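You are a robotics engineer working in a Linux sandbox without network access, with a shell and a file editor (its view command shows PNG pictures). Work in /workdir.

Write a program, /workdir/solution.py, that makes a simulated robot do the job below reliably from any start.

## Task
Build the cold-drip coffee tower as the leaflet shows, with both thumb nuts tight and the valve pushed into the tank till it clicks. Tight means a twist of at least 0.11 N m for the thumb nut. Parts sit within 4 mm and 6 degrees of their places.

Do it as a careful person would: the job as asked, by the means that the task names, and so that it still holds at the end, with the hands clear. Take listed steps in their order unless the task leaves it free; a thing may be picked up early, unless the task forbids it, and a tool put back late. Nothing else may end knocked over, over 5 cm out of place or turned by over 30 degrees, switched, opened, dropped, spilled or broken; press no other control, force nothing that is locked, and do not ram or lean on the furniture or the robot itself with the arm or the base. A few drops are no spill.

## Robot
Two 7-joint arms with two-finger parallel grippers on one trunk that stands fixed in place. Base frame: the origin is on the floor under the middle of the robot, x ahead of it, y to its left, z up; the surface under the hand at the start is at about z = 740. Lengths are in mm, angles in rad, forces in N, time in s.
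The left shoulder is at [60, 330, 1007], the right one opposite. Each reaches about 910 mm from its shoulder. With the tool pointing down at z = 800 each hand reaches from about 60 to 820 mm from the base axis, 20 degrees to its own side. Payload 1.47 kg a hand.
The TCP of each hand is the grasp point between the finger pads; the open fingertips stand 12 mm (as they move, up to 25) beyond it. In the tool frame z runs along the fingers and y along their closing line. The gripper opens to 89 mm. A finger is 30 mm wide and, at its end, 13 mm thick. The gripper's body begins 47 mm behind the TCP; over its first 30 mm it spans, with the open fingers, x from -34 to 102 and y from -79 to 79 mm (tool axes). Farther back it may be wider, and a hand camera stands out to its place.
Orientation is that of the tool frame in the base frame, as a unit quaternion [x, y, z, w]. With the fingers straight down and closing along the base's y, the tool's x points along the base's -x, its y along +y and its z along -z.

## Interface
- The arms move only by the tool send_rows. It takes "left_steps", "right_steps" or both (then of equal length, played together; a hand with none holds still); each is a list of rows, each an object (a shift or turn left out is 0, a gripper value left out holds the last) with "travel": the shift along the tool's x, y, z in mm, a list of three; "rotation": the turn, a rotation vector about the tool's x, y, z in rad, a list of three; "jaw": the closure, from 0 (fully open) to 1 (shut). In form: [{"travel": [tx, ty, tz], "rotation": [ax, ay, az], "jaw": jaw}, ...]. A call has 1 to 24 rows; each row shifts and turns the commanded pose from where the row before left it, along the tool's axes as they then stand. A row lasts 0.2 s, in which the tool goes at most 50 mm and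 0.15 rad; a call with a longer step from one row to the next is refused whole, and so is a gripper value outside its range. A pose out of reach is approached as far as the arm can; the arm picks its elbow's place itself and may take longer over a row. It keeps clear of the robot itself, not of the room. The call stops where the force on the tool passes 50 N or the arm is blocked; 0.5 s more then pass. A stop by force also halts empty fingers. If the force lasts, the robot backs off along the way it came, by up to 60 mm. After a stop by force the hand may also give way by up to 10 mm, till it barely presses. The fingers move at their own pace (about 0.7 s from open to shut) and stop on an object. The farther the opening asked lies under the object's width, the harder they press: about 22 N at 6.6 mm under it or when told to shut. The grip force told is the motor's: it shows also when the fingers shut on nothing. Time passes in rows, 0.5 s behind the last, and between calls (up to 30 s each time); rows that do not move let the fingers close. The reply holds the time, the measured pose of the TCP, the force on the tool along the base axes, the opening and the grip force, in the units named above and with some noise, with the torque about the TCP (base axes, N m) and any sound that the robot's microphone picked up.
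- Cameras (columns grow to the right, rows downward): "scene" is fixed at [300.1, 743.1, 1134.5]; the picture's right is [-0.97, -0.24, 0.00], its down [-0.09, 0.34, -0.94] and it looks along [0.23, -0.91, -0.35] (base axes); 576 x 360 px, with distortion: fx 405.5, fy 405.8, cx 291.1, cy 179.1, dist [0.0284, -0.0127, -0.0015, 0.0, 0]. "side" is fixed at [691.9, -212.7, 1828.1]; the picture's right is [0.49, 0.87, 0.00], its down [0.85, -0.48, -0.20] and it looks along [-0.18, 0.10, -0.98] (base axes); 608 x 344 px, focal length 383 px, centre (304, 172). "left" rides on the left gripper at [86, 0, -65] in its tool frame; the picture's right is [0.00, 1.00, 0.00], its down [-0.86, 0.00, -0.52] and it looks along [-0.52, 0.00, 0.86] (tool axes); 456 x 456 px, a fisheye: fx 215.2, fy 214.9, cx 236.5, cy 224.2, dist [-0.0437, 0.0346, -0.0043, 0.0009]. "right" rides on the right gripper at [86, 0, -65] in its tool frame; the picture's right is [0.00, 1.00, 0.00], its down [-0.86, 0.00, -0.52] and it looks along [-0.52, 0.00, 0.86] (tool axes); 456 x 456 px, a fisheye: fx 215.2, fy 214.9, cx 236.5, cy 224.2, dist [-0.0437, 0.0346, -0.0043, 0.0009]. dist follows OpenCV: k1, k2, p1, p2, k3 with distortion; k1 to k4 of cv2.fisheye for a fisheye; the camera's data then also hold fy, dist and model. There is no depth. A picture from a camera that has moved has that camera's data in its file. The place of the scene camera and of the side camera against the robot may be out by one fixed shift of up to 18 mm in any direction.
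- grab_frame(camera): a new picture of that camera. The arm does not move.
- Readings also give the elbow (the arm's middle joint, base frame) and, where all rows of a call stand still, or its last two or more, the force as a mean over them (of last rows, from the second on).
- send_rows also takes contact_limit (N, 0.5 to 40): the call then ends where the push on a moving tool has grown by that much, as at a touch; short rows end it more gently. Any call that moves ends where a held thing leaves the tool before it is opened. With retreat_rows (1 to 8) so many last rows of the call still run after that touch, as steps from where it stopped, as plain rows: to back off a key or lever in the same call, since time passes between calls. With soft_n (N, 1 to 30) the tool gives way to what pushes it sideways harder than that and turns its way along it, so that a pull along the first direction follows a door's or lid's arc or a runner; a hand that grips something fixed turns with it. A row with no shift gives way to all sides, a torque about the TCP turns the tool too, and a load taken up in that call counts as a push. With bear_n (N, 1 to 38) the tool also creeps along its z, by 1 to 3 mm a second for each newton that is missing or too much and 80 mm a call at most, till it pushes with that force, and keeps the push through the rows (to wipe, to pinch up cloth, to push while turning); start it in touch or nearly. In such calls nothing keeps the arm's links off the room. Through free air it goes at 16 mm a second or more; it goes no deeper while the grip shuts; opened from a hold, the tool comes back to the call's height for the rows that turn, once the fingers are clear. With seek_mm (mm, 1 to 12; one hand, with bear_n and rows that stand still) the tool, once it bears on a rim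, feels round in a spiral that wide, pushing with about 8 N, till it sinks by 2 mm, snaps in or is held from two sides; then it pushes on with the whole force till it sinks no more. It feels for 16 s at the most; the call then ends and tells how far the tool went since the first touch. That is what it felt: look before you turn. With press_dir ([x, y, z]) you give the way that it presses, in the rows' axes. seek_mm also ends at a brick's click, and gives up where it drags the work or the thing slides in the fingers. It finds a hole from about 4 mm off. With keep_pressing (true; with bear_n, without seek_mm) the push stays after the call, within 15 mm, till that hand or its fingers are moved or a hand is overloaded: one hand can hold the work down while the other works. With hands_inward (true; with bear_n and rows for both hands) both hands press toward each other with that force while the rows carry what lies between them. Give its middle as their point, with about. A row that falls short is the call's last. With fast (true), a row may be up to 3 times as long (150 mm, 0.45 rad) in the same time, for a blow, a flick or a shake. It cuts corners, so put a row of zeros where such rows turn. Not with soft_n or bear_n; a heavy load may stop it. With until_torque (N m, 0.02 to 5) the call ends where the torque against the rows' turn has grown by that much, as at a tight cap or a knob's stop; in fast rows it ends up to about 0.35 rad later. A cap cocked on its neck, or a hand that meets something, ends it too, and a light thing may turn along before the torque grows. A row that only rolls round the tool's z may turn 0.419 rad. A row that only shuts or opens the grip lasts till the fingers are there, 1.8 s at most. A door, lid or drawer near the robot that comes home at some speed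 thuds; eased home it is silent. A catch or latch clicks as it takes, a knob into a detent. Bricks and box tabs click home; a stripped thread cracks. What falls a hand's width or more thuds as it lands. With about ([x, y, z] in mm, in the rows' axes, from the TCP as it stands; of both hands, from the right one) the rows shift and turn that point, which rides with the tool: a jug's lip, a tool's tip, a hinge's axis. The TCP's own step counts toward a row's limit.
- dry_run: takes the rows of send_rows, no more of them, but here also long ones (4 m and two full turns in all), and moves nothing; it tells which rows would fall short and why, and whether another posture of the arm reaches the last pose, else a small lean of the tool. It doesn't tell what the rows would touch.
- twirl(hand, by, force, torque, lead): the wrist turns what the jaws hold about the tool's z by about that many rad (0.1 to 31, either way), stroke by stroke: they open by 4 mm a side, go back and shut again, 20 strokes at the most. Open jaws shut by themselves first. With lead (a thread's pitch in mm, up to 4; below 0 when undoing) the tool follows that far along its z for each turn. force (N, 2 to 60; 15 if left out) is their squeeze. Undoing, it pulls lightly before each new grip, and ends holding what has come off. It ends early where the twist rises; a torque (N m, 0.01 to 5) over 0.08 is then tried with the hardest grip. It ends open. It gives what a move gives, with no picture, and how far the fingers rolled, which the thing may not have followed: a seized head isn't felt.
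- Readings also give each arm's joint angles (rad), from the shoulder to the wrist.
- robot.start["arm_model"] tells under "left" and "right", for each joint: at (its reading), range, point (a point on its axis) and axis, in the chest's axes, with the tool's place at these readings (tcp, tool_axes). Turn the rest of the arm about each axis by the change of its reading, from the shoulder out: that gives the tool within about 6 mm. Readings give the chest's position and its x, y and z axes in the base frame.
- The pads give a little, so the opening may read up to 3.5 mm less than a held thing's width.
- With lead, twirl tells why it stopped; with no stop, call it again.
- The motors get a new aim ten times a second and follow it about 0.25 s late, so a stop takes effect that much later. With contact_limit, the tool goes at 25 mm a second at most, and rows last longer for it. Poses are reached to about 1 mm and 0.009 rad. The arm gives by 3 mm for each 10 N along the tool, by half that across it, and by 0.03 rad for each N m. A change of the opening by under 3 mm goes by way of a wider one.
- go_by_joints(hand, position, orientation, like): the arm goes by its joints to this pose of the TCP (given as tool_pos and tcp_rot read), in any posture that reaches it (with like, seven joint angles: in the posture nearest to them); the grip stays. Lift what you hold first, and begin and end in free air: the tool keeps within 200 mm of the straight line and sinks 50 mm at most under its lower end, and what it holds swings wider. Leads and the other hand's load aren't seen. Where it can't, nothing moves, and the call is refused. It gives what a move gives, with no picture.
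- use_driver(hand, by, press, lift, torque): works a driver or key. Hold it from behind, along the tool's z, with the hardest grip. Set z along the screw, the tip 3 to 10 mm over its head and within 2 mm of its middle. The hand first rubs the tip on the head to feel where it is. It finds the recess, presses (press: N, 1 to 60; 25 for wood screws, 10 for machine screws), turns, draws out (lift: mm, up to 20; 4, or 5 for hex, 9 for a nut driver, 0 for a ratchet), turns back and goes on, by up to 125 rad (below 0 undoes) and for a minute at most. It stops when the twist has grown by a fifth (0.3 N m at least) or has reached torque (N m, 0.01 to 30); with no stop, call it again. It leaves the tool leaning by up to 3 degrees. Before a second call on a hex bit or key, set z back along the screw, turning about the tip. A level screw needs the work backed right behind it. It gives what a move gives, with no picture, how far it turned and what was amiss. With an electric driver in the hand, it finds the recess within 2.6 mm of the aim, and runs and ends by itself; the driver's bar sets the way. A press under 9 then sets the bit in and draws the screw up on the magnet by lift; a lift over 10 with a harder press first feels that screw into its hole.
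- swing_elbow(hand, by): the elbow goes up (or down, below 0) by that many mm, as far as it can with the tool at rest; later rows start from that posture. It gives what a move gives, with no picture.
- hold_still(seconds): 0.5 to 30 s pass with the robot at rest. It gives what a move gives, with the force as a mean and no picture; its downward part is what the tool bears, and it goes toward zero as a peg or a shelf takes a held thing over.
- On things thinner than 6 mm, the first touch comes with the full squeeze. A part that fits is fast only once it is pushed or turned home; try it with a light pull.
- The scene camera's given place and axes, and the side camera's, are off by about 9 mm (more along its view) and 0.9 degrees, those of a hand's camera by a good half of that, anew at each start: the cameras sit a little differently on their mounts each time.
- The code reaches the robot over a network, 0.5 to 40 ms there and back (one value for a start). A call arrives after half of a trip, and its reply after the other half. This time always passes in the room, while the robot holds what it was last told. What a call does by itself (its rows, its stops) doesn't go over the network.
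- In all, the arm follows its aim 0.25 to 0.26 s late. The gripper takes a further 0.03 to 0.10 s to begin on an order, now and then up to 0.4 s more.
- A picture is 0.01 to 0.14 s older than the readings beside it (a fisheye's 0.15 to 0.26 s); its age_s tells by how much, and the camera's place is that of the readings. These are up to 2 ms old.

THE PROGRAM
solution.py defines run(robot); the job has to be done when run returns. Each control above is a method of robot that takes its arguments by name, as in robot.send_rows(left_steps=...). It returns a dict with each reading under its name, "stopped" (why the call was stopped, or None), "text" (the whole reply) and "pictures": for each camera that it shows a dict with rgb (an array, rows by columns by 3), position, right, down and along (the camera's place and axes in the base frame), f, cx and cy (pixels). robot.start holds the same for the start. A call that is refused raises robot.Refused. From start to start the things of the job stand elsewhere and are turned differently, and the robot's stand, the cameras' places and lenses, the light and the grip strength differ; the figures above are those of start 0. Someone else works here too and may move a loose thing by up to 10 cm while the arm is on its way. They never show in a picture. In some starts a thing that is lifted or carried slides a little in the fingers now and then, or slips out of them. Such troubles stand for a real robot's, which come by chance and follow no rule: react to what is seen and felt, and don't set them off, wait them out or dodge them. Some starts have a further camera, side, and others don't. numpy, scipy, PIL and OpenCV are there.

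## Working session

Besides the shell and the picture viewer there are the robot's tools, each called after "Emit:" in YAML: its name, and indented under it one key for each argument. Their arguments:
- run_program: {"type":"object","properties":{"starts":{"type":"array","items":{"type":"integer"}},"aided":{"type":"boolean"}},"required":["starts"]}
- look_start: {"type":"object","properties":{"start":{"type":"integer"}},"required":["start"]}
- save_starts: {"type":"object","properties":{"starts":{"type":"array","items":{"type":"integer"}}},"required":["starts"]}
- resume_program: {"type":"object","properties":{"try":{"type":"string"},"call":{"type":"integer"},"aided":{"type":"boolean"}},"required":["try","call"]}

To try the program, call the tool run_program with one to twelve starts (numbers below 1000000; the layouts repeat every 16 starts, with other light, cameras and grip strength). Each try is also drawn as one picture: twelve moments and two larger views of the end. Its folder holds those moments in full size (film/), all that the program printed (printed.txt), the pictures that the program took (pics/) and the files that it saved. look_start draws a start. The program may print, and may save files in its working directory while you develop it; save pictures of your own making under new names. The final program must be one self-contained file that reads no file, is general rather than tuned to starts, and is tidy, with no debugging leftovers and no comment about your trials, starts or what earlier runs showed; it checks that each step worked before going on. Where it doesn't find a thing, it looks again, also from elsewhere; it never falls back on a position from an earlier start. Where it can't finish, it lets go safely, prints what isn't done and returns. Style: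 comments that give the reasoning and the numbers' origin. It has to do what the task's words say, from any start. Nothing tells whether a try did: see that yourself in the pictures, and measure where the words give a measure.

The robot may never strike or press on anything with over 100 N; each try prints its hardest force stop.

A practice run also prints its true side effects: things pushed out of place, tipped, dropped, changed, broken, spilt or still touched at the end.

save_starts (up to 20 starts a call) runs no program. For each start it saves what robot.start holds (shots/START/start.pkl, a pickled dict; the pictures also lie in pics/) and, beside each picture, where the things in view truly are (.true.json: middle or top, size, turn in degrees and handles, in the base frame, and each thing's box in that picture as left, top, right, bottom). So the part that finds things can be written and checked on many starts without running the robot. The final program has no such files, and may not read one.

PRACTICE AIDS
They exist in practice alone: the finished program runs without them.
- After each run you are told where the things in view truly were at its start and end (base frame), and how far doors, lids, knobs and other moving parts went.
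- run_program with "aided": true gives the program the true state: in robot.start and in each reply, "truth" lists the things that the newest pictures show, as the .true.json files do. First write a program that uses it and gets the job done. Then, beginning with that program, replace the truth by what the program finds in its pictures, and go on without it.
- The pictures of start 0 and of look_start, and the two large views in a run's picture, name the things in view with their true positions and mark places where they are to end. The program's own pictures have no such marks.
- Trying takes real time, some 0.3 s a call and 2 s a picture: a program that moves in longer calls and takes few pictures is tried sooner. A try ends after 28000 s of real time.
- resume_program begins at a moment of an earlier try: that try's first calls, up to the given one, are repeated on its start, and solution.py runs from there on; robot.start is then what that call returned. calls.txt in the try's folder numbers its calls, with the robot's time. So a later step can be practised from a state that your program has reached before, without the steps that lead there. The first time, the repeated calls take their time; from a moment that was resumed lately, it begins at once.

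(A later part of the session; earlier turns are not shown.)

```bash
cd /workdir && cat src/28_find.py src/30_arm.py
```

```text
# ------------------------------------------------------------------ finding things

GRID = 4        # mm between the places at which things are sought
SURE = 0.25     # the certainty from which on a thing counts as seen


def likeness(kind, poses, views, others=()):
    """How well a kind would match some views at each of some poses: (by its edges, by its colour).

    Both are 1 at the best, and about 0 on bare table or in clutter.
    """
    totals = np.zeros((4, len(poses)))
    turns = np.swapaxes(poses[:, :3, :3], 1, 2)
    spots, normals = kind.key.spots[:, :3], kind.key.spots[:, 3:]
    for view in views:
        eyes = (view.pose[:3, 3] - poses[:, :3, 3])[:, None] @ poses[:, :3, :3]
        outline, shown = kind.outline(eyes)
        count = outline.shape[1]
        local = np.hstack([outline[..., :3], np.broadcast_to(spots, (len(poses),) + spots.shape)])
        points = carry(poses, local)
        rows, columns, seen = view.cells(points)
        seen &= np.hstack([shown, np.sum(unit(eyes - spots) * normals, -1) > 0.3]) & ~kind.hides(local, eyes)
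        if others:
            seen &= view.unhidden(points.reshape(-1, 3), others).reshape(seen.shape)
        ahead = points[:, :count] + outline[..., 3:] @ turns
        u, v = np.moveaxis(view.pixels(ahead) - view.pixels(points[:, :count]), -1, 0)
        grain = view.grain[rows[:, :count], columns[:, :count]]
        along = (grain[..., 0] * (u * u - v * v) + grain[..., 1] * 2 * u * v) / (127 * (u * u + v * v) + 1e-6)
        coloured = view.colours[rows[:, count:], columns[:, count:]] & kind.key.colour > 0
        totals += [(along * seen[:, :count]).sum(1), seen[:, :count].sum(1),
                   (coloured & seen[:, count:]).sum(1), seen[:, count:].sum(1)]
    # A pose of which little can be seen must not win on a few lucky points.
    return totals[0] / (totals[1] + 0.3 * count), totals[2] / (totals[3] + 0.2 * len(spots))


def best_views(thing, views, others, least=0.0):
    """The seven views that show most of a thing, and from nearest by."""
    others = [other for other in others if other is not thing]
    points = carry(thing.pose, thing.kind.skin[::max(1, len(thing.kind.skin) // 24)]) + 2 * UP
    worth = [np.mean(view.cells(points)[2] & view.unhidden(points, others)) ** 2
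             / np.linalg.norm(view.pose[:3, 3] - thing.middle) for view in views]
    return [views[i] for i in np.argsort(worth)[::-1][:7] if worth[i] > least]


def at_rest(kind, rest, spots, others):
    """The poses of a kind resting in some way (lean, height) at spots (x and y of its key, heading).

    A round thing also takes the height of a board under it, and tips where its foot overhangs the edge.
    """
    poses = spin(spots[:, 2]) @ pose(turn=[math.radians(rest[0]), 0, 0])
    poses[:, :2, 3] = spots[:, :2] - carry(poses, kind.key.centre[None])[:, 0, :2]
    skin = carry(poses[0], kind.skin)
    poses[:, 2, 3] = TABLE + rest[1] - skin[:, 2].min()
    foot = np.hypot(*kind.skin[skin[:, 2] < skin[:, 2].min() + 0.1, :2].T).max() * (rest[0] % 180 == 0)
    for under in (other for other in others if kind.round and other.kind in PLATFORMS):
        step, middles = 2 * under.kind.key.half[2], carry(poses, kind.middle[None])[:, 0] * [1, 1, 0] + TABLE * UP
        probes = carry(inverse(under.pose), middles[:, None] + [[0, 0, 0], [1, 0, 0], [0, 1, 0]])
        out, *beside = under.kind.key.sideways(probes).T
        poses[out < 0, 2, 3] += step
        tips = (out >= 0) & (out < foot - 1) & (step < foot)
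        if tips.any():
            away = unit(np.c_[beside[0] - out, beside[1] - out, 0 * out][tips])
            slant = np.arctan2(step - 0.5, out[tips] + 0.9 * foot)
            toes = middles[tips] + foot * away
            poses[tips] = pose(toes, np.cross(UP, away) * slant[:, None]) @ pose(-toes) @ poses[tips]
    return poses


def agreement(kind, views, others, area):
    """Level layers of a grid over an area (least and greatest x, y), at the heights where a kind's key
    can be. Yields each layer's points, and how far the views agree on the key's colour at them.
    """
    grid = np.moveaxis(np.mgrid[area[0]:area[2]:GRID, area[1]:area[3]:GRID, 0:1][..., 0], 0, -1)
    unknown = [view.unexplained(others) for view in views]
    key = kind.key.centre + (0 if kind.round else kind.key.half * UP)
    heights = np.array([carry(at_rest(kind, rest, np.zeros((1, 3)), ()), key[None])[0, 0, 2] for rest in kind.rests])
    for z in heights[np.unique(heights // 12, return_index=True)[1]] + 4 * kind.round:
        points, votes, weights = grid + z * UP, 0, 1e-5
        for view, open_ in zip(views, unknown):
            rows, columns, _ = view.cells(points)
            weight = open_[rows, columns] / np.sum((points - view.pose[:3, 3]) ** 2, axis=-1)
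            votes, weights = votes + weight * (view.colours[rows, columns] & kind.key.colour > 0), weights + weight
        yield points, votes / weights


def round_hints(kind, views, others, area):
    """Spots of the colour of a round kind's key, the strongest first."""
    spots, hints = [], []
    for points, share in agreement(kind, views, others, area):
        share = cv2.GaussianBlur(share ** 2, None, 0.75 * kind.key.half[0] / GRID)
        peaks = (share == cv2.dilate(share, np.ones((7, 7)))) & (share > 5e-4)
        spots += zip(share[peaks], points[peaks, :2])
    spots.sort(key=lambda spot: -spot[0])
    for strength, place in spots:
        if strength > 0.15 * spots[0][0] and all(np.linalg.norm(place - hint[:2]) > 9 for hint in hints):
            hints.append(np.r_[place, 0.0])
    return hints


def square_hints(kind, views, others, area):
    """Middles and headings of patches that have a box's colour, the best fitting in size first."""
    boxes = []
    for points, share in agreement(kind, views, others, area):
        patches = (cv2.blur(share, (3, 3)) > 0.55).astype(np.uint8)
        for contour in cv2.findContours(patches, cv2.RETR_EXTERNAL, cv2.CHAIN_APPROX_NONE)[0]:
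            place, sides, angle = cv2.minAreaRect(points[contour[:, 0, 1], contour[:, 0, 0], :2].astype(np.float32))
            misfit = np.abs(np.log((np.sort(sides)[::-1] + GRID) / (2 * kind.key.half[:2]))).sum()
            heading = math.radians(angle + 90 * (sides[0] < sides[1])) % math.pi - math.pi     # a leaflet faces us
            boxes += [(misfit, *place, heading + turn) for turn in (0, math.pi)[:1 + (kind is GLASS_BOARD)]]
    return [np.array(box[1:]) for box in sorted(boxes) if box[0] < min(1.5, min(boxes)[0] + 0.4)]


def breed(kind, rest, hint, views, others):
    """The best pose near a hint in one way of resting: the likeliest are kept, and new ones scattered ever closer."""
    random, turning = np.random.default_rng(1), rest[0] % 180 != 0 or not kind.round
    spots = hint + random.normal(0, [6, 6, 9] if kind.round else [11, 11, 0.04], (500 if turning else 200, 3))
    for spread in (2.5, 1.2, 0.6, 0.0):
        poses = at_rest(kind, rest, spots, others)
        edges, colour = likeness(kind, poses, views[:5])
        order = np.argsort(-edges - 0.15 * np.minimum(colour / kind.tinge, 1.0 if kind.round else 2.0))[:10]
        scatter = random.normal(0, spread, (6, len(order), 3)) * [1, 1, 1.5 * turning / kind.size]
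        spots = np.vstack([spots[order], *(spots[order] + scatter)])
    return poses[order[0]], edges[order[0]]


def certainty(thing, views, others):
    """How surely a thing is where it is thought to be: about 0.3 where it is, under 0.15 elsewhere.

    Edges must run its way, lie within a pixel of its own, and its colour must show.
    """
    others = [other for other in others if other is not thing]
    (edges,), (colour,) = likeness(thing.kind, thing.pose[None], views, others)
    misses = np.hstack([found[2] * found[3] for view in views
                        for found in [view.edges_of(thing.kind, thing.pose, others, 1.0)]])
    sharp = np.exp(-misses ** 2 / 0.7).sum() / (len(misses) + 5)
    thing.parts = edges, colour, sharp
    return math.sqrt(max(edges, 0) * sharp) * min(1.0, colour / thing.kind.tinge)


FLAT = (5, 5, 0.01, 1e-4, 1e-4, 0.1)        # the doubt about a thing that stands flat at a known height
ASLANT = (5, 5, 1.5, 0.05, 0.05, 0.1)


def identify(kind, hint, views, others):
    """How a kind would best rest near a hint: (certainty, thing)."""
    guess = Thing(kind, at_rest(kind, kind.rests[0], hint[None], others)[0])
    views, results = best_views(guess, views, others), [(0.0, guess)]
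    bred = [breed(kind, rest, hint, views, others) for rest in kind.rests if len(views) > 1]
    for frame, edges in bred:
        if edges > 0.6 * max(0.1, *(rival for _, rival in bred)):
            thing = Thing(kind, frame)
            fit([thing], views, others, FLAT if abs(frame[2, 2]) > 0.9999 else ASLANT)
            if plausible(thing, others):
                results.append((certainty(thing, views, others), thing))
    log.extend(results)
    return max(results, key=lambda result: result[0])


def plausible(thing, others):
    """Whether a thing's key is outside all other things."""
    key = carry(thing.pose, thing.kind.key.centre[None])
    return all(other.kind.distance(carry(inverse(other.pose), key))[0] > 0 for other in others)


def find(kind, views, others, area):
    """The best match of a kind in an area that none of the other things explains; None if none is good."""
    hints = (round_hints if kind.round else square_hints)(kind, views, others, area)[:8]
    mark, thing = max([(0.0, None)] + [identify(kind, hint, views, others) for hint in hints], key=lambda r: r[0])
    return thing if mark > SURE else None



def measure_grip(kind, grip, views):
    """A load's pose in the tool frame, from views in that frame and the pose that it last had.

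    The pads centre it between them, but it can slide in their plane and turn about their closing line.
    """
    random, pads = np.random.default_rng(1), np.array([0.0, 0.0, 10.0])
    slides = random.normal(0, [4, 4, 0.07], (500, 3)) * random.uniform(0, 1.6, (500, 1))
    for spread in (1.5, 0.7, 0.3, 0.0):
        poses = pose(pads + slides[:, :2] @ np.eye(3)[::2]) @ pitch(slides[:, 2]) @ pose(-pads) @ grip
        # Of two poses that match alike, the one that has moved less is taken.
        marks = likeness(kind, poses, views)[0] - 0.002 * np.linalg.norm(slides * [1, 1, 50], axis=1)
        order = np.argsort(-marks)[:12]
        scatter = random.normal(0, spread, (8, len(order), 3)) * [1, 1, 1 / kind.size]
        slides = np.vstack([slides[order], *(slides[order] + scatter)])
    load = Thing(kind, poses[order[0]])
    fit([load], views, (), (2, 0.3, 2, 0.01, 0.03, 0.01), reaches=(1.5, 1, 0.7))
    return load
log=[]

# ------------------------------------------------------------------ the arms

JAW_OPEN = 88.9
REACH = 641.0       # upper arm and forearm add up to 648 mm; the rest is kept for small corrections
TOOL_DOWN = pitch(math.pi)        # fingers down, camera on the robot's side


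def finger_tip(gap):
    """How far the tips stand beyond the TCP: 12 mm when open, and they swing on links of 55 mm."""
    return math.sqrt(55.0 ** 2 - (35.5 - (JAW_OPEN - gap) / 2) ** 2) - 30.0


def hand_balls(gap):
    """The gripper as balls (x, y, z, radius) in the tool frame: (fingers, body)."""
    tip, fingers, body = finger_tip(gap), [], []
    for side in (-1, 1):
        fingers += [(x, side * (gap / 2 + 3.2), tip - 3 - back, 3.2)
                    for x in (-12, -4, 4, 12) for back in (0, 8, 16, 24, 32)]
        fingers += [(x, side * (gap / 2 + 7), tip - back, 6.5) for x in (-4, 4) for back in (10, 20, 30)]
        body += [(x, side * (gap / 2 + 12), tip - 46, 11) for x in (-5, 5)]
        body += [(0, side * (gap / 2 + 21), tip - 58, 11), (0, side * 70, -56, 13), (0, side * 68, -74, 15)]
        body += [(x, side * y, -63, 16) for x in (-15, 0, 15) for y in (11, 34)]
        body += [(0, side * 12, -92, 35)]
    body += [(0, 0, -125, 39), (0, 0, -160, 42), (0, 0, -200, 46), (0, 0, -250, 52)]
    body += [(-46, 0, -95, 18), (-46, 0, -110, 18)]                                     # plug box
    body += [(93, 0, -81, 21), (45, 0, -116, 7), (57, 0, -108, 7), (69, 0, -101, 7)]    # camera, bracket
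    return np.array(fingers, float), np.array(body, float)


def hand_outline(gap):
    """What the hand's own camera sees of it, as the corners of some boxes in the tool frame."""
    tip, half = finger_tip(gap), gap / 2
    boxes = [((-15, 15), (half, half + 7), (tip - 38, tip)), ((-8, 8), (half, half + 14), (tip - 38, tip - 3)),
             ((-16, 16), (half + 1, half + 24), (tip - 58, tip - 36)), ((-20, 20), (half - 8, half + 32), (-75, tip - 52))]
    boxes += [(x, (-y[0], -y[1]), z) for x, y, z in boxes] + [((-30, 33), (-50, 50), (-110, -47))]
    return [np.array([(u, v, w) for u in x for v in np.linspace(*y, 5) for w in z], float) for x, y, z in boxes]


class Arm:
    """One arm: its kinematics, its last readings and its plain moves."""

    def __init__(self, robot, side, readings):
        self.robot, self.side, self.readings = robot, side, readings
        model = robot.start["arm_model"][side]
        chest = np.eye(4)
        chest[:3, :3] = np.array(robot.start["chest axes"]).T
        chest[:3, 3] = robot.start["chest position"]
        self.at = np.array(model["at"])
        self.low, self.high = np.array(model["range"]).T
        self.points = carry(chest, np.array(model["point"]))
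        self.axes = unit(np.array(model["axis"]) @ chest[:3, :3].T)
        tool = np.eye(4)
        tool[:3, :3] = Rotation.from_matrix(np.array(model["tool_axes"]).T).as_matrix()
        tool[:3, 3] = model["tcp"]
        self.tool_at = chest @ tool
        self.shoulder = self.points[0]
        self.aim = self.tool        # the commanded pose, which rows add to
        self.load = self.grip = None        # the thing held, and its pose in the tool frame

    def read(self, name):
        return self.readings[f"{self.side}_{name}"]

    @property
    def tool(self):
        return pose(self.read("tool_pos"), Rotation.from_quat(self.read("tcp_rot")).as_rotvec())

    @property
    def joints(self):
        return np.array(self.read("joint angles"))

    @property
    def gap(self):
        return self.read("finger_gap")

    def forward(self, joints):
        """Tool poses, and each joint's point and axis, for a stack of postures."""
        count = len(joints)
        turn, shift = np.tile(np.eye(3), (count, 1, 1)), np.zeros((count, 3))
        points, axes = np.empty((count, 7, 3)), np.empty((count, 7, 3))
        for i in range(7):
            points[:, i], axes[:, i] = turn @ self.points[i] + shift, turn @ self.axes[i]
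            cross = np.cross(np.eye(3), self.axes[i])
            angle = (joints[:, i] - self.at[i])[:, None, None]
            turn = turn @ (np.eye(3) + np.sin(angle) * cross + (1 - np.cos(angle)) * (cross @ cross))
            shift = points[:, i] - turn @ self.points[i]
        moved = np.tile(np.eye(4), (count, 1, 1))
        moved[:, :3, :3], moved[:, :3, 3] = turn, shift
        return moved @ self.tool_at, points, axes

    def stretch(self, tools):
        """The least distance of the wrist from the shoulder for some tool poses.

        By the arm's model the wrist lies 247 mm behind the TCP and 76 mm off the tool's axis.
        """
        away = self.shoulder - tools[..., :3, 3] + 247 * tools[..., :3, 2]
        along = np.sum(away * tools[..., :3, 2], -1)
        return np.hypot(np.sqrt(np.sum(away ** 2, -1) - along ** 2) - 76, along)

    def solve(self, tools, seeds=None):
        """Postures for a stack of tool poses, and which of them are sound.

        Without seeds the elbow is drawn upward, away from the things on the table.
        Sound means: reached, off the joint limits and short of full stretch.
        """
        if seeds is None:
            away = tools[:, :3, 3] - 150 * tools[:, :3, 2] - self.shoulder
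            joints = np.tile([0.0, 0.2, 0.0, 1.8, 0.0, 1.2, 0.0], (len(tools), 1))
            joints[:, 0] = np.arctan2(away[:, 1], away[:, 0]) * np.sign(self.axes[0, 2])
            reached, _, axes = self.forward(joints)
            twist = np.swapaxes(reached[:, :3, :3], 1, 2) @ tools[:, :3, :3]
            joints[:, 6] = (np.arctan2(twist[:, 1, 0] - twist[:, 0, 1], twist[:, 0, 0] + twist[:, 1, 1])
                            * np.sum(axes[:, 6] * reached[:, :3, 2], 1))
            pulls = [0.02] * 12 + [0.002] * 6 + [0.0] * 12
        else:
            joints, pulls = np.array(np.broadcast_to(seeds, (len(tools), 7))), [0.0] * 14
        liking = np.array([0.0, 0.0, 1.0, 0.0, 0.15, 0.0, 0.1])
        for pull in pulls:
            reached, points, axes = self.forward(joints)
            miss = np.hstack([(tools - reached)[:, :3, 3] / 300, turn_between(reached, tools)])
            rates = np.concatenate([np.cross(axes, reached[:, None, :3, 3] - points) / 300, axes], 2)
            normal = rates @ np.swapaxes(rates, 1, 2) + np.diag(pull * liking + 1e-3)
            step = np.linalg.solve(normal, rates @ miss[..., None] - (pull * liking * joints)[..., None])[..., 0]
            step *= np.minimum(1, 0.4 / (np.abs(step).max(1, keepdims=True) + 1e-9))
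            joints = np.clip(joints + step, self.low + 0.12, self.high - 0.12)
        stretch = np.linalg.norm(points[:, 4] - self.shoulder, axis=1)
        return joints, (np.abs(miss).max(1) < 2e-3) & (stretch < REACH) & (np.abs(joints[:, 2]) < 1.5)

    def link_balls(self, points):
        """Upper arm, forearm and wrist as balls, from the joints' points."""
        elbow, wrist = points[:, 3], points[:, 4]
        centres = [(self.shoulder + elbow) / 2] + [elbow + f * (wrist - elbow) for f in (0, 0.2, 0.4, 0.6, 0.8, 1)]
        return np.stack(centres, 1), np.array([70.0, 80, 70, 60, 55, 60, 68])

    def call(self, name, **arguments):
        reply = getattr(self.robot, name)(**arguments)
        self.readings.update(reply)
        # The opening reads up to 3.5 mm under the width of what is held.
        if self.load and self.gap < self.load.kind.width - 5:
            raise Setback(f"the {self.load.kind.name} has left the fingers")
        return reply

    def play(self, poses, **options):
        """Plays one row to each of some poses."""
        rows, before = [], self.aim
        for after in poses:
            step = inverse(before) @ after
            rows.append({"travel": step[:3, 3].tolist(),
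                         "rotation": Rotation.from_matrix(step[:3, :3]).as_rotvec().tolist()})
            before = after
        calls = math.ceil(len(rows) / 24)
        for i in range(calls):
            some = rows[i * len(rows) // calls:(i + 1) * len(rows) // calls]
            reply = self.call("send_rows", **{f"{self.side}_steps": some}, **options)
            if reply["stopped"]:
                break
        # After a stop, or short of the target, the robot goes on from where the tool stands.
        self.aim = self.tool if reply["stopped"] or sweep(self.tool, before) > 9 else before
        return reply

    def line(self, target, step=30.0, **options):
        """Moves the tool straight to a pose, in rows of at most step mm."""
        return self.play(steps_between(self.aim, target, step), **options)

    def follow(self, postures, target, step):
        """Leads the tool along straight lines of the joints, and at last exactly to the target."""
        poses = []
        for first, last in zip(postures, postures[1:]):
            tools = self.forward(np.linspace(first, last, 101))[0]
            # A row may turn 0.15 rad; the last two rows of a line are half as long, for the corner.
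            rows = np.maximum(np.linalg.norm(np.diff(tools[:, :3, 3], axis=0), axis=1) / step,
                              np.linalg.norm(turn_between(tools[:-1], tools[1:]), axis=1) / 0.13)
            rows = np.append(0, np.cumsum(rows + 1e-6))
            count = math.ceil(rows[-1])
            shares = np.interp(np.r_[0.5, 1:count, count - 0.5, count] / count, rows / rows[-1], np.linspace(0, 1, 101))
            poses += list(self.forward(first + shares[:, None] * (last - first))[0])
        poses = steps_between(self.aim, poses[0], step) + poses[1:-1]
        return self.play(poses + steps_between(poses[-1], target, step))

    def settle_on(self, target, within=0.4):
        """Takes out what the tool is left off a pose by friction and sag, about 1 mm and 0.009 rad."""
        for _ in range(3):
            shift, turn = (target - self.tool)[:3, 3], turn_between(self.tool, target)
            if np.linalg.norm(shift) + 60 * np.linalg.norm(turn) < within + 0.15:
                break
            aim = shifted(self.aim, shift)
            aim[:3, :3] = pose(turn=turn)[:3, :3] @ aim[:3, :3]
            self.line(aim)

    def adopt(self, joints):
        """Takes up a planned posture at the present pose; the tool swings on the way, so it needs free air."""
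        try:
            self.call("go_by_joints", hand=self.side, position=self.aim[:3, 3].tolist(), like=joints.tolist(),
                      orientation=Rotation.from_matrix(self.aim[:3, :3]).as_quat().tolist())
        except self.robot.Refused:
            pass        # the posture that it has serves as long as the moves don't fall short

    def open_to(self, gap):
        closure = float(np.clip(1 - gap / JAW_OPEN, 0, 1))
        return self.call("send_rows", **{f"{self.side}_steps": [{"jaw": closure}]})
```

```bash
cd /workdir && cat src/40_world.py src/45_plan.py
```

```text
# ------------------------------------------------------------------ the world and ways through it

TRAVEL_ROOM = 16.0      # mm kept free on fast ways: the arm cuts corners, and far things are known to 3 mm
ABOVE_LOOSE = 155.0     # a TCP that high passes over the tallest loose thing, the valve of 131 mm in its holder


class World:
    """The things that have been seen, as obstacles over the table."""

    def __init__(self, things=()):
        self.things = list(things)
        self.front = 0.0        # x of the boards' near edges; the table ends just before them

    def of_kind(self, *kinds):
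        return [thing for thing in self.things if thing.kind in kinds]

    def clearance(self, centres, radii, skip=(), most=60.0):
        """The least distance of each set of balls (n x k x 3) from the table and the things."""
        radii = np.broadcast_to(radii, centres.shape[:2])
        best = np.minimum(centres[..., 2] - radii - TABLE, most)
        low, high = centres - radii[..., None] - most, centres + radii[..., None] + most
        for thing in self.things:
            corners = carry(thing.pose, thing.kind.skin)
            least, greatest = corners.min(0), corners.max(0)
            near = np.ones(best.shape, bool)
            for axis in (2, 1, 0):
                near &= (low[..., axis] < greatest[axis]) & (high[..., axis] > least[axis])
            if thing not in skip and near.any():
                local = carry(inverse(thing.pose), centres[near])
                best[near] = np.minimum(best[near], thing.kind.distance(local) - radii[near])
        return best.min(1)

    def room_for(self, tools, balls, skip=()):
        """Clearance of balls (x, y, z, radius) that ride on each of some poses."""
        flat = tools.reshape(-1, 4, 4)
        rooms = [self.clearance(carry(flat[i:i + 600], balls[:, :3]), balls[:, 3], skip, most=30.0)
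                 for i in range(0, len(flat), 600)]
        return np.concatenate([[]] + rooms).reshape(tools.shape[:-2])

    def room_for_arm(self, arm, joints):
        """Clearance of the whole arm with its load, in each of some postures."""
        tools, points, _ = arm.forward(joints)
        balls, skip = np.vstack(hand_balls(arm.gap)), ()
        if arm.load:
            balls, skip = np.vstack([balls, arm.load.kind.balls(arm.grip)]), (arm.load,)
        links = self.clearance(*arm.link_balls(points), skip, most=30.0)
        # The trunk and the arms' own feet end at x = 150.
        trunk = (carry(tools, balls[:, :3])[..., 0] - balls[:, 3]).min(1) - 150
        return np.minimum(np.minimum(self.room_for(tools, balls, skip), links), trunk)

    def route(self, arm, goal):
        """Postures, joined by straight lines of the joints, that take the arm to a posture unharmed."""
        ends = np.array([arm.joints, goal])
        room = min(TRAVEL_ROOM, self.room_for_arm(arm, ends).min() - 2)
        if room < 2:
            raise Setback("there is no free way for the arm")
        first, last = arm.forward(ends)[0]
        plain = apart(first, last) < 120 or not arm.load and min(first[2, 3], last[2, 3]) > TABLE + ABOVE_LOOSE
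        if plain and self.cheapest_way(arm, ends, np.array([[0, 1]]), room):
            return ends
        for count in (200, 700):
            nodes = self.waypoints(arm, ends, count, room)
            tools = arm.forward(nodes)[0]
            spans = sweep(tools[:, None], tools[None]) + 40 * np.abs(nodes[:, None] - nodes[None]).max(-1)
            pairs = {(min(i, j), max(i, j)) for i, row in enumerate(spans) for j in np.argsort(row)[1:10]}
            way = self.cheapest_way(arm, nodes, np.array(sorted(pairs | {(0, 1)})), room)
            if way:
                # A second search among the way's own nodes cuts its needless corners.
                nodes = nodes[[0, 1] + way[1:-1]]
                return nodes[self.cheapest_way(arm, nodes, np.transpose(np.triu_indices(len(nodes), 1)), room)]
        raise Setback("there is no free way for the arm")

    def waypoints(self, arm, ends, count, room):
        """The two end postures and free ones near the line between them, some straight above the ends."""
        random = np.random.default_rng(count)
        places = arm.forward(ends)[0][:, :3, 3]
        along, turned = np.clip(random.uniform(-0.15, 1.15, (2, count, 1)), 0, 1)
        turned = (along + turned * 0.6 - 0.3).clip(0, 1)
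        spots = places[0] + along * (places[1] - places[0]) + random.normal(0, 45 + count / 10, (count, 3))
        spots[:, 2] = places[:, 2].min() + random.uniform(0, 1, count) ** 1.7 * (1230 - places[:, 2].min())
        heights = np.multiply.outer(np.arange(25, 330, 25), UP)
        spots = np.vstack([spots, places[0] + heights, places[1] + heights])
        turned = np.vstack([turned, np.repeat([[0.0], [1.0]], len(heights), 0)])
        seeds = ends[0] + turned * (ends[1] - ends[0])
        tools = arm.forward(seeds)[0]
        tools[:, :3, 3] = spots
        joints, sound = arm.solve(tools, seeds)
        return np.vstack([ends, joints[sound][self.room_for_arm(arm, joints[sound]) > room]])

    def cheapest_way(self, arm, nodes, pairs, room):
        """The best chain of free edges from node 0 to node 1, as node numbers; empty if there is none.

        A load is best carried low and well over the table, where a fall does the least harm.
        An empty hand is best above all loose things, wherever someone may have put them.
        """
        first, last = nodes[pairs[:, 0]], nodes[pairs[:, 1]]
        ends = [arm.forward(joints)[0] for joints in (first, (first + last) / 2, last)]
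        lengths = sweep(ends[0], ends[1]) + sweep(ends[1], ends[2])
        counts = np.ceil(lengths / 18).astype(int) + 1
        edge = np.repeat(np.arange(len(pairs)), counts)
        share = np.concatenate([(np.arange(n) + 0.5) / n for n in counts])[:, None]
        joints = first[edge] + share * (last - first)[edge]
        blocked = np.concatenate([self.room_for_arm(arm, joints[i:i + 1500]) < room
                                  for i in range(0, len(joints), 1500)])
        tools = arm.forward(joints)[0]
        if arm.load:
            load = (tools @ arm.grip)[:, :3, 3]
            risk = 1 + (load[:, 2] - TABLE) / 50 + np.clip(self.front + 70 - load[:, 0], 0, 120) / 10
        else:
            risk = 1 + np.clip(TABLE + ABOVE_LOOSE - tools[:, 2, 3], 0, 50) / 10
        costs = np.bincount(edge, risk) / counts * lengths + 40
        free = np.bincount(edge, blocked) == 0
        graph = np.zeros((len(nodes), len(nodes)))
        graph[pairs[free, 0], pairs[free, 1]] = costs[free]
        before = dijkstra(graph, directed=False, indices=1, return_predecessors=True)[1]
        way = [0]
        while way[-1] != 1 and before[0] >= 0:
            way.append(int(before[way[-1]]))
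        return way if before[0] >= 0 else []


# ------------------------------------------------------------------ holds, and the ways to and from them

GATE_ROOM = TRAVEL_ROOM + 2
TAKING, LEAVING = 13.0, 7.0     # by how many mm the fingers stand wider than a thing that they come to, or leave
SLANTS = ((0,), (15, -15, 30, -30), (45, -45, 60, -60), (75, -75, 90, -90, 105, -105))


def hand(gap):
    """The whole hand as balls; its body is made 2 mm fatter, as it is known less well than the fingers."""
    fingers, body = hand_balls(min(gap, JAW_OPEN))
    return np.vstack([fingers, body + [0, 0, 0, 2]])


def room_from(kind, holds, balls):
    """Clearance between a thing and balls that ride on some poses in its frame."""
    return (kind.distance(carry(holds, balls[:, :3])) - balls[:, 3]).min(-1)


@functools.cache
def holds_of(kind, slant):
    """Tool poses in a kind's frame that grip its waist, pitched by slant degrees; the best come first.

    Returns them with their merits, and with the number of the upright line that each has its fingertips on.
    """
    waist, tip = kind.waist, finger_tip(kind.width)
    half = waist.half[2]
    # Rolled by 11 degrees, the pads meet a shelf's diagonal squarely; that adds 40 mm of reach.
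    lines = np.array(list(itertools.product((0, 5, -5, 10, -10, 15, -15), (0,)) if kind.round
                          else itertools.product((0, 8, -8, 16, -16, 26, -26, 44, -44, 64, -64), (0, 0.19, -0.19))))
    heights = np.arange(max(-half - 5.5, half - 38), half + 10, 1.0 if half < 10 else 2.0)
    line = np.repeat(np.arange(len(lines)), len(heights))
    (x, roll), z = lines[line].T, np.tile(heights, len(lines))
    holds = (pose(waist.centre, np.outer(roll, [1, 0, 0])) @ pose(np.c_[x, 0 * x, z])
             @ pitch(math.radians(slant)) @ TOOL_DOWN @ pose([0, 0, -tip]))
    # The pads, 30 by 38 mm, touch the waist along a line on either side; cover is the length of it in mm.
    touch = np.array([(0, side * waist.half[1], up) for side in (-1, 1) for up in np.arange(0.25 - half, half, 0.5)])
    touch = waist.centre + touch + np.outer(x * (not kind.round), [1, 0, 0])[:, None]
    across, _, along = np.moveaxis(carry(inverse(holds), touch), -1, 0)
    on_pad = (np.abs(across) < 14) & (along < tip) & (along > tip - 36)
    cover = on_pad.reshape(len(holds), 2, -1).sum(2).min(1) / 2
    aside = np.abs((across * on_pad).sum(1) / (on_pad.sum(1) + 1e-9))
    merits = (np.minimum(cover, 16) + 0.2 * cover - 0.25 * aside - 0.12 * np.abs(x)
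              - 0.08 * abs(slant) - 30 * np.abs(roll))
    good = np.flatnonzero((cover >= 6) & (room_from(kind, holds, hand(kind.width + 5)) > 1.5))
    good = good[np.argsort(-merits[good])]
    return holds[good], merits[good], line[good]


def turns_of(kind, frame):
    """The poses in which a thing looks the same as in one; one of them has its y level."""
    if not kind.round:
        return frame @ spin(np.array([0, math.pi]))
    axis = frame[:3, 2]
    first = math.atan2(axis[1], axis[0]) if lean_of(frame) > 3 else 0.0
    return along_axis(frame[:3, 3], axis) @ spin(first + np.arange(24) * math.pi / 12)


class Visit:
    """How an arm takes or leaves a thing: the tool's pose there, and the two gates at which free travel ends.

    The empty gate lies back along the fingers, the loaded one straight above. Each has its posture.
    """

    def __init__(self, arm, hold, tools, postures, cost):
        self.arm, self.hold, self.cost, self.merit = arm, hold, cost, 0.0
        self.empty, self.tool, self.loaded = tools
        self.empty_posture, _, self.loaded_posture = postures


def best_visit(world, arm, thing, frames, hold, spare, slack=0.0):
    """The best visit to a thing that is, or is to be, in one of some poses; None if none is free and in reach.

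    slack lessens the room asked for: a hold that has been measured must not fail by a hair.
    """
    kind, skip = thing.kind, (thing,)
    opened, shut = hand(kind.width + spare), hand(kind.width)
    frames = frames[arm.stretch(frames @ hold) < REACH]
    frames = frames[world.room_for(frames @ hold, np.vstack([opened, shut]), skip) > 1 - 2 * slack]
    if not len(frames):
        return None
    steps = np.outer(np.arange(0, 280, 10), UP)
    backed, lifted = frames[:, None] @ hold @ pose(-steps), pose(steps) @ frames[:, None]
    # Empty hands travel wide open, so a gate has room for that too.
    both = np.vstack([opened, hand(JAW_OPEN)])
    out, up = world.room_for(backed, opened, skip), world.room_for(lifted @ hold, shut, skip)
    gates = [np.minimum(world.room_for(backed, both, skip), room_from(kind, hold @ pose(-steps), both)),
             np.minimum(up, world.room_for(lifted, kind.balls(np.eye(4)), skip))]
    back, rise = ((room >= GATE_ROOM).argmax(1) for room in gates)
    # At the first step the fingertips may be just above what the thing stands on; from then on it's sideways room.
    room = np.array([min(out[i, 1:back[i] + 2].min(), up[i, 1:rise[i] + 2].min()) for i in range(len(frames))])
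    each = np.arange(len(frames))
    tools = np.stack([backed[each, back], frames @ hold, lifted[each, rise] @ hold], 1)
    stretch = arm.stretch(tools).max(1)
    good = np.flatnonzero((back > 0) & (rise > 0) & (room > 2.5 - slack) & (stretch < REACH - 3 + 3 * slack))
    if not len(good):
        return None
    tools, postures, sound, seeds = tools[good], [], True, None
    for stage in range(3):
        seeds, reached = arm.solve(tools[:, stage], seeds)
        sound = sound & reached & (world.clearance(*arm.link_balls(arm.forward(seeds)[1])) > 15)
        postures.append(seeds)
    postures = np.stack(postures, 1)
    # Room counts most; then come a wrist far from its stop, a bent arm, an upright tool and a short way.
    costs = (-np.minimum(room[good], 8) + 8 * np.maximum(np.abs(postures[..., 6]).max(1) - 2.2, 0)
             + 0.1 * np.maximum(stretch[good] - 605, 0) + 3 * tools[:, 1, 2, 2]
             + np.abs(postures[:, 1] - arm.joints)[:, 3:].max(1) + np.where(sound, 0, np.inf))
    best = costs.argmin()
    return Visit(arm, hold, tools[best], postures[best], costs[best]) if sound[best] else None


def plan_carry(world, arms, thing, place, slants=SLANTS):
    """The visit that takes a thing up in such a way that the same arm can put it in a place; None if there is none."""
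    kind = thing.kind
    ends = (turns_of(kind, thing.pose), TAKING), (turns_of(kind, place), LEAVING)
    for tier in slants:
        options = []
        for slant, arm in itertools.product(tier, arms):
            holds, merits, lines = holds_of(kind, slant)
            # A quick look at the two ends alone sorts out most holds.
            left = np.arange(len(holds))
            for frames, spare in ends:
                tools = frames @ holds[left, None]
                free = arm.stretch(shifted(tools, 20 * UP)) < REACH - 3
                balls = np.vstack([hand(kind.width + spare), hand(kind.width)])
                free[free] = world.room_for(tools[free], balls, (thing,)) > 1
                left = left[free.any(1)]
            for i in left[np.sort(np.unique(lines[left], return_index=True)[1])][:2 if kind.round else 8]:
                leave = best_visit(world, arm, thing, ends[1][0], holds[i], LEAVING)
                take = leave and best_visit(world, arm, thing, ends[0][0], holds[i], TAKING)
                if take:
                    take.merit = merits[i]
                    options.append((take.cost + leave.cost - take.merit, take))
        if options:
            return min(options, key=lambda option: option[0])[1]
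    return None


def resting_places(world, arms, thing):
    """Free and level places for a thing to stand upright in; those that both arms reach best come first."""
    kind = thing.kind
    headings = [0.0] if kind.round else np.arange(6) * math.pi / 6
    x, y, z, heading = np.array(list(itertools.product(
        world.front + np.arange(75, 300, 15), np.arange(-360, 361, 15), TABLE + np.array([0, 8]), headings))).T
    places = pose(np.c_[x, y, z], np.outer(heading, UP))
    # Probes 14 mm over its footprint, and a little beyond, must all be just that far from anything.
    footprint = np.unique(np.vstack([kind.skin[:, :2] + 5 * unit(kind.skin[:, :2]), [0, 0]]).round(), axis=0)
    probes = carry(places, np.c_[footprint, np.full(len(footprint), 14)])
    room = world.clearance(probes.reshape(-1, 1, 3), 0.0, (thing,), most=20.0).reshape(len(places), -1)
    places = places[np.abs(room - 14).max(1) < 0.6]
    tools = shifted(places @ TOOL_DOWN, 40 * UP)
    costs = (np.maximum(np.max([arm.stretch(tools) for arm in arms], 0), 540) - 2 * world.room_for(tools, hand(JAW_OPEN), (thing,))
             + 0.15 * np.linalg.norm(places[:, :3, 3] - thing.middle, axis=1))
    chosen = []
    for place in places[np.argsort(costs)]:
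        if len(chosen) < 8 and all(sweep(place, other) > 50 for other in chosen + [thing.pose]):
            chosen.append(place)
    return chosen


def plan_way(world, arms, thing, seat):
    """How a thing gets to its seat: the visit that takes it up, and the place of a stop on the way or None.

    A stop, with a new grip and perhaps the other arm, is worth it where that gives a much better hold.
    """
    direct, origin = plan_carry(world, arms, thing, seat), thing.pose
    if thing.kind in STEADY and not (direct and direct.merit > holds_of(thing.kind, 0)[1][0] - 5):
        for stop in resting_places(world, arms, thing)[:3 if direct else 8]:
            thing.pose = stop
            onward = plan_carry(world, arms, thing, seat, SLANTS[:2])
            thing.pose = origin
            if onward and not (direct and direct.merit > onward.merit - 4):
                take = plan_carry(world, arms, thing, stop)
                if take:
                    return take, stop
    if not direct:
        raise Setback(f"no arm can take the {thing.kind.name} from where it lies to its place")
    return direct, None
```

```bash
cd /workdir && cat src/50_scout.py
```

```text
# ------------------------------------------------------------------ looking around

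def zone(name, *solids):
    """An obstacle that stands for what has not been seen yet."""
    return Thing(Kind(name, solids), pose(TABLE * UP))


# Before the first look: anything up to the height of the stand, and of the leaflet farther back.
UNSEEN = zone("unseen", Slab(900, 1800, 0, 255, GLASS, "top", x=750), Slab(600, 1800, 0, 275, GLASS, x=1050))
UNSEEN_LOOSE = zone("unseen loose things", Slab(900, 1800, 0, 132, GLASS, "top", x=700))
WHOLE_TABLE = 240, -720, 1000, 720
CAMERA = np.array([86.0, 0.0, -65.0])       # a hand camera's place in the tool frame
LOOSE = VALVE, NUT, NUT, CHAMBER, CARAFE, TANK, LID, SPREADER, FILTER      # the most striking come first


def over(spot, heading, back, height, tilt=0.0):
    """The tool pose that has its camera at a height, back from a spot against a heading, and looking that way."""
    tool = spin(heading) @ pitch(-math.radians(tilt)) @ TOOL_DOWN
    place = np.array([spot[0] - back * math.cos(heading), spot[1] - back * math.sin(heading), height])
    return shifted(tool, place - tool[:3, :3] @ CAMERA)


def around(spot, reach):
    return spot[0] - reach, spot[1] - reach, spot[0] + reach, spot[1] + reach


class Scout:
    """Moves the arms through free air, and keeps the world's things up to date with their cameras.

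    The fixed cameras are too far off and too coarse for parts of a few millimetres' play.
    """

    def __init__(self, robot):
        self.robot, self.readings = robot, dict(robot.start)
        self.arms = [Arm(robot, side, self.readings) for side in ("left", "right")]
        self.cameras = {arm: Camera(robot.start["pictures"][arm.side]) for arm in self.arms}
        self.world = World()
        self.parked = set()
        self.tower = []         # the stand, and the parts that are in place on it

    def go(self, arm, target, posture):
        """Takes an arm to a pose on a free way; the other arm makes room first."""
        for other in self.arms:
            if other is not arm and other not in self.parked:
                self.park(other)
        self.parked.discard(arm)
        self.travel(arm, target, posture)

    def travel(self, arm, target, posture):
        for _ in range(2):
            # A load goes at 125 mm/s, an empty hand at 225 mm/s.
            stopped = arm.follow(self.world.route(arm, posture), target, 25 if arm.load else 45)["stopped"]
            if stopped:
                raise Setback(f"the {arm.side} arm was stopped on its way: {stopped}")
            # The robot picks the elbow's place itself, and may so wind the wrist up or let the elbow sink.
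            astray = np.abs(arm.joints - posture)[3:].max() > 0.6
            if astray and not arm.load and self.world.room_for_arm(arm, arm.joints[None])[0] > 29:
                arm.adopt(posture)
            if sweep(arm.tool, target) < 9:
                return
        raise Setback(f"the {arm.side} arm fell short of its goal")

    def park(self, arm):
        """Takes an arm up and to its own side, out of the other's way."""
        side = np.sign(arm.shoulder[1])
        target = pose([270, side * 470, 1130]) @ spin(side * math.radians(120)) @ TOOL_DOWN
        self.travel(arm, target, arm.solve(target[None])[0][0])
        self.parked.add(arm)

    def view(self, arm):
        # A fisheye's picture is up to 0.26 s old, and the arm takes as long to come to rest.
        arm.call("hold_still", seconds=0.5)
        picture = self.robot.grab_frame(camera=arm.side)["pictures"][arm.side]
        view = View(self.cameras[arm], picture, arm.tool, arm.gap)
        if view.camera.white is not None:
            view.develop(arm.load and Thing(arm.load.kind, arm.grip))
        return view

    def view_from(self, arm, choices):
        """A view from the first of some poses that is in reach and high over all things, in a list; or none."""
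        choices = np.array(choices)
        postures, sound = arm.solve(choices)
        rooms = np.minimum(self.world.room_for_arm(arm, postures), World([UNSEEN_LOOSE]).room_for_arm(arm, postures))
        for i in np.flatnonzero(sound & (rooms > GATE_ROOM) & (np.abs(postures[:, 6]) < 2.8)):
            self.go(arm, choices[i], postures[i])
            return [self.view(arm)]
        return []

    def bearing(self, spot):
        """The arm that is nearer to a spot, and the heading from its shoulder there."""
        arm = min(self.arms, key=lambda arm: np.linalg.norm(arm.shoulder[:2] - spot[:2]))
        return arm, math.atan2(spot[1] - arm.shoulder[1], spot[0] - arm.shoulder[0])

    def high_ring(self, spot):
        """Six views all round a spot from above everything. Their tilts differ, which the calibration needs."""
        (arm, bearing), views = self.bearing(spot), []
        for heading, tilt, back in (30, 15, 200), (90, -15, 110), (150, 0, 140), (210, -15, 100), (270, 15, 190), (330, 0, 170):
            tool = over(spot, bearing + math.radians(heading), back, 0.0, tilt)
            views += self.view_from(arm, [shifted(tool, (height - tool[2, 3]) * UP) for height in (1060, 1085)])
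        return views

    def low_ring(self, spot, headings=(325, 255, 180, 105, 35)):
        """Views all round a spot from as low as the loose things allow."""
        (arm, bearing), views = self.bearing(spot), []
        changes = sorted(itertools.product((0, -15, 15, -30, 30), (0, -50, 40, -100), (0, 40, 80, 130)),
                         key=lambda change: np.abs(change) @ [1.5, 1, 1])
        for heading in headings:
            views += self.view_from(arm, [over(spot, bearing + math.radians(heading + turn), 130 + back, 975 + up)
                                          for turn, back, up in changes])
        return views

    def boards(self):
        """The middles of the two boards and the spot between them, and the area in which parts may lie."""
        boards = self.world.of_kind(GLASS_BOARD, SHELF_BOARD)
        corners = np.vstack([carry(board.pose, board.kind.skin) for board in boards])
        (near, right, _), (far, left, _) = corners.min(0), corners.max(0)
        return np.linspace(boards[0].middle, boards[1].middle, 3), (near - 50, right - 130, far + 130, left + 130)

    def survey(self):
        """Calibrates the cameras, and finds first the large things from high up and then the small ones."""
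        world = self.world
        for arm in self.arms:
            arm.line(shifted(arm.aim, max(0.0, 1075 - arm.aim[2, 3]) * UP))
        world.things, views = [UNSEEN], []
        for arm, spot in zip(self.arms, ((530, 150), (530, -300))):
            ring = self.high_ring(np.array(spot))
            self.cameras[arm].calibrate(ring)
            for view in ring:
                view.develop()
            views += ring
        large = []
        for kind in GLASS_BOARD, SHELF_BOARD, STAND, OAK_SHELF, BLACK_SHELF, LEAFLET, TRAY:
            thing = find(kind, views, large, WHOLE_TABLE)
            for spot in (580, -100), (480, 330), (480, -450):
                if not thing and kind is not TRAY:      # the tray stands aside, and only matters where it shows
                    views += self.high_ring(np.array(spot))
                    thing = find(kind, views, large, WHOLE_TABLE)
            if not thing and kind is not TRAY:
                raise Setback(f"the {kind.name} is nowhere to be seen")
            large += [thing] if thing else []
        world.things, self.tower = large, large[2:3]
        # The shelf board looks the same either way round, but for the risers that the shelves hide.
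        if carry(inverse(large[1].pose), large[3].middle[None] / 2 + large[4].middle / 2)[0, 0] < 0:
            large[1].pose = large[1].pose @ spin(math.pi)
        for camera in self.cameras.values():
            refine_mount(camera, views, large[:5], large)
        spots, area = self.boards()
        world.front = area[0] + 50
        views += self.low_ring(spots[0]) + self.low_ring(spots[1], (40, 140, 220, 320)) + self.low_ring(spots[2])
        found = [self.take_in(find(kind, views, world.things, area)) for kind in LOOSE]
        for kind, thing in zip(LOOSE, found):
            if not thing:
                self.search(kind)

    def take_in(self, thing):
        self.world.things += [thing] if thing else []
        return thing

    def search(self, kind, near=None):
        """Looks for a thing whose place is unknown: first near a spot, then all over the table."""
        (spots, area), views = self.boards(), []
        rounds = [([near], around(near, 190))] if near is not None else []
        rounds += [(spots + [-50, 0, 0], area), (spots + [110, 0, 0], area), (spots * [1, 1.6, 1], WHOLE_TABLE)]
        for spots, area in rounds:
            for spot in spots:
                views += self.low_ring(spot, (340, 290, 215, 145, 70, 20)) if kind.round else self.high_ring(spot)
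            thing = self.take_in(find(kind, views, self.world.things, area))
            if thing:
                return thing
        raise Setback(f"the {kind.name} is nowhere to be seen")

    def glance(self, arm, thing):
        """Three close views of a thing: from where the hand stands, and from two free places beside that."""
        home, views = arm.aim, [self.view(arm)]
        moves = np.array(list(itertools.product((0, -45), (-50, 0, 50), (0, -40), (-0.8, 0, 0.8))))
        choices = home @ pose(moves[:, :3], np.outer(moves[:, 3], UP))
        postures, sound = arm.solve(choices, arm.joints)
        sound &= self.world.room_for_arm(arm, postures) > TRAVEL_ROOM
        # The hand and its load fill the same part of every picture, so the first one tells what they would hide.
        points = carry(thing.pose, thing.kind.edges[:, :3])
        shown = views[0].cells(carry(home @ inverse(choices), points))[2].mean(1)
        eyes, taken = carry(choices, CAMERA[None])[:, 0], [views[0].pose[:3, 3]]
        for _ in range(2):
            novelty = np.linalg.norm(eyes[:, None] - taken, axis=2).min(1)
            worth = sound * (shown + 0.2) * np.minimum(novelty, 75) / np.linalg.norm(eyes - thing.middle, axis=1)
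            best = worth.argmax()
            if worth[best] > 0:
                self.go(arm, choices[best], postures[best])
                views.append(self.view(arm))
                taken.append(eyes[best])
        return views

    def confirm(self, thing, views):
        """Whether close views show a loose thing about where it was; if so, its pose is measured anew."""
        others = [other for other in self.world.things if other is not thing]
        key = carry(thing.pose, thing.kind.key.centre[None])[0]
        mark, seen = identify(thing.kind, np.r_[key[:2], heading_of(thing.pose)], views, others)
        if mark > SURE:
            thing.pose = seen.pose
        return mark > SURE

    def find_again(self, thing, views=()):
        """Brings up to date the place of a thing that has been moved or has fallen."""
        print(f"Looking for the {thing.kind.name} again.")
        self.world.things.remove(thing)
        seen = len(views) > 2 and find(thing.kind, views, self.world.things, around(thing.middle, 130))
        seen = self.take_in(seen) or self.search(thing.kind, thing.middle)
        self.world.things[self.world.things.index(seen)], thing.pose = thing, seen.pose

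    def strays(self, views):
        """The loose things of which some views should give a good sight, and show nothing."""
        strays = []
        for thing in self.world.things:
            if thing.kind in LOOSE + STEADY and thing not in self.tower and all(thing is not arm.load for arm in self.arms):
                good = best_views(thing, views, self.world.things, least=0.5 / 330)
                if len(good) > 1:
                    trial = Thing(thing.kind, thing.pose)
                    others = [other for other in self.world.things if other is not thing]
                    fit([trial], good, others, FLAT)
                    if certainty(trial, good, others) < 0.4 * SURE:
                        strays.append(thing)
        return strays

    def check_tower(self, views, host):
        """Measures the tower's place anew, and that of one part within its play. Tells if the views show it."""
        others = self.world.things
        fit(self.tower, views, others, FLAT, reaches=(5, 3, 2, 1.2, 1.2))
        if host.kind is not STAND:
            fit([host], views, others, (1, 1, 0.3, 0.01, 0.01, 0.01), reaches=(1.5, 1.2, 1))
        return max(certainty(thing, views, others) for thing in (self.tower[0], host)) > 0.8 * SURE

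    def find_tower_again(self):
        """Follows the stand, with what is on it, to where it has been moved."""
        stand = self.tower[0]
        self.world.things = [thing for thing in self.world.things if thing not in self.tower] + [UNSEEN]
        try:
            views = self.high_ring(stand.middle)
        finally:
            self.world.things.remove(UNSEEN)
        seen = find(STAND, views, self.world.things, around(stand.middle, 260))
        self.world.things += self.tower
        if not seen:
            raise Setback("the stand is nowhere to be seen")
        move = min(turns_of(STAND, seen.pose), key=lambda frame: sweep(frame, stand.pose)) @ inverse(stand.pose)
        for thing in self.tower:
            thing.pose = move @ thing.pose
```

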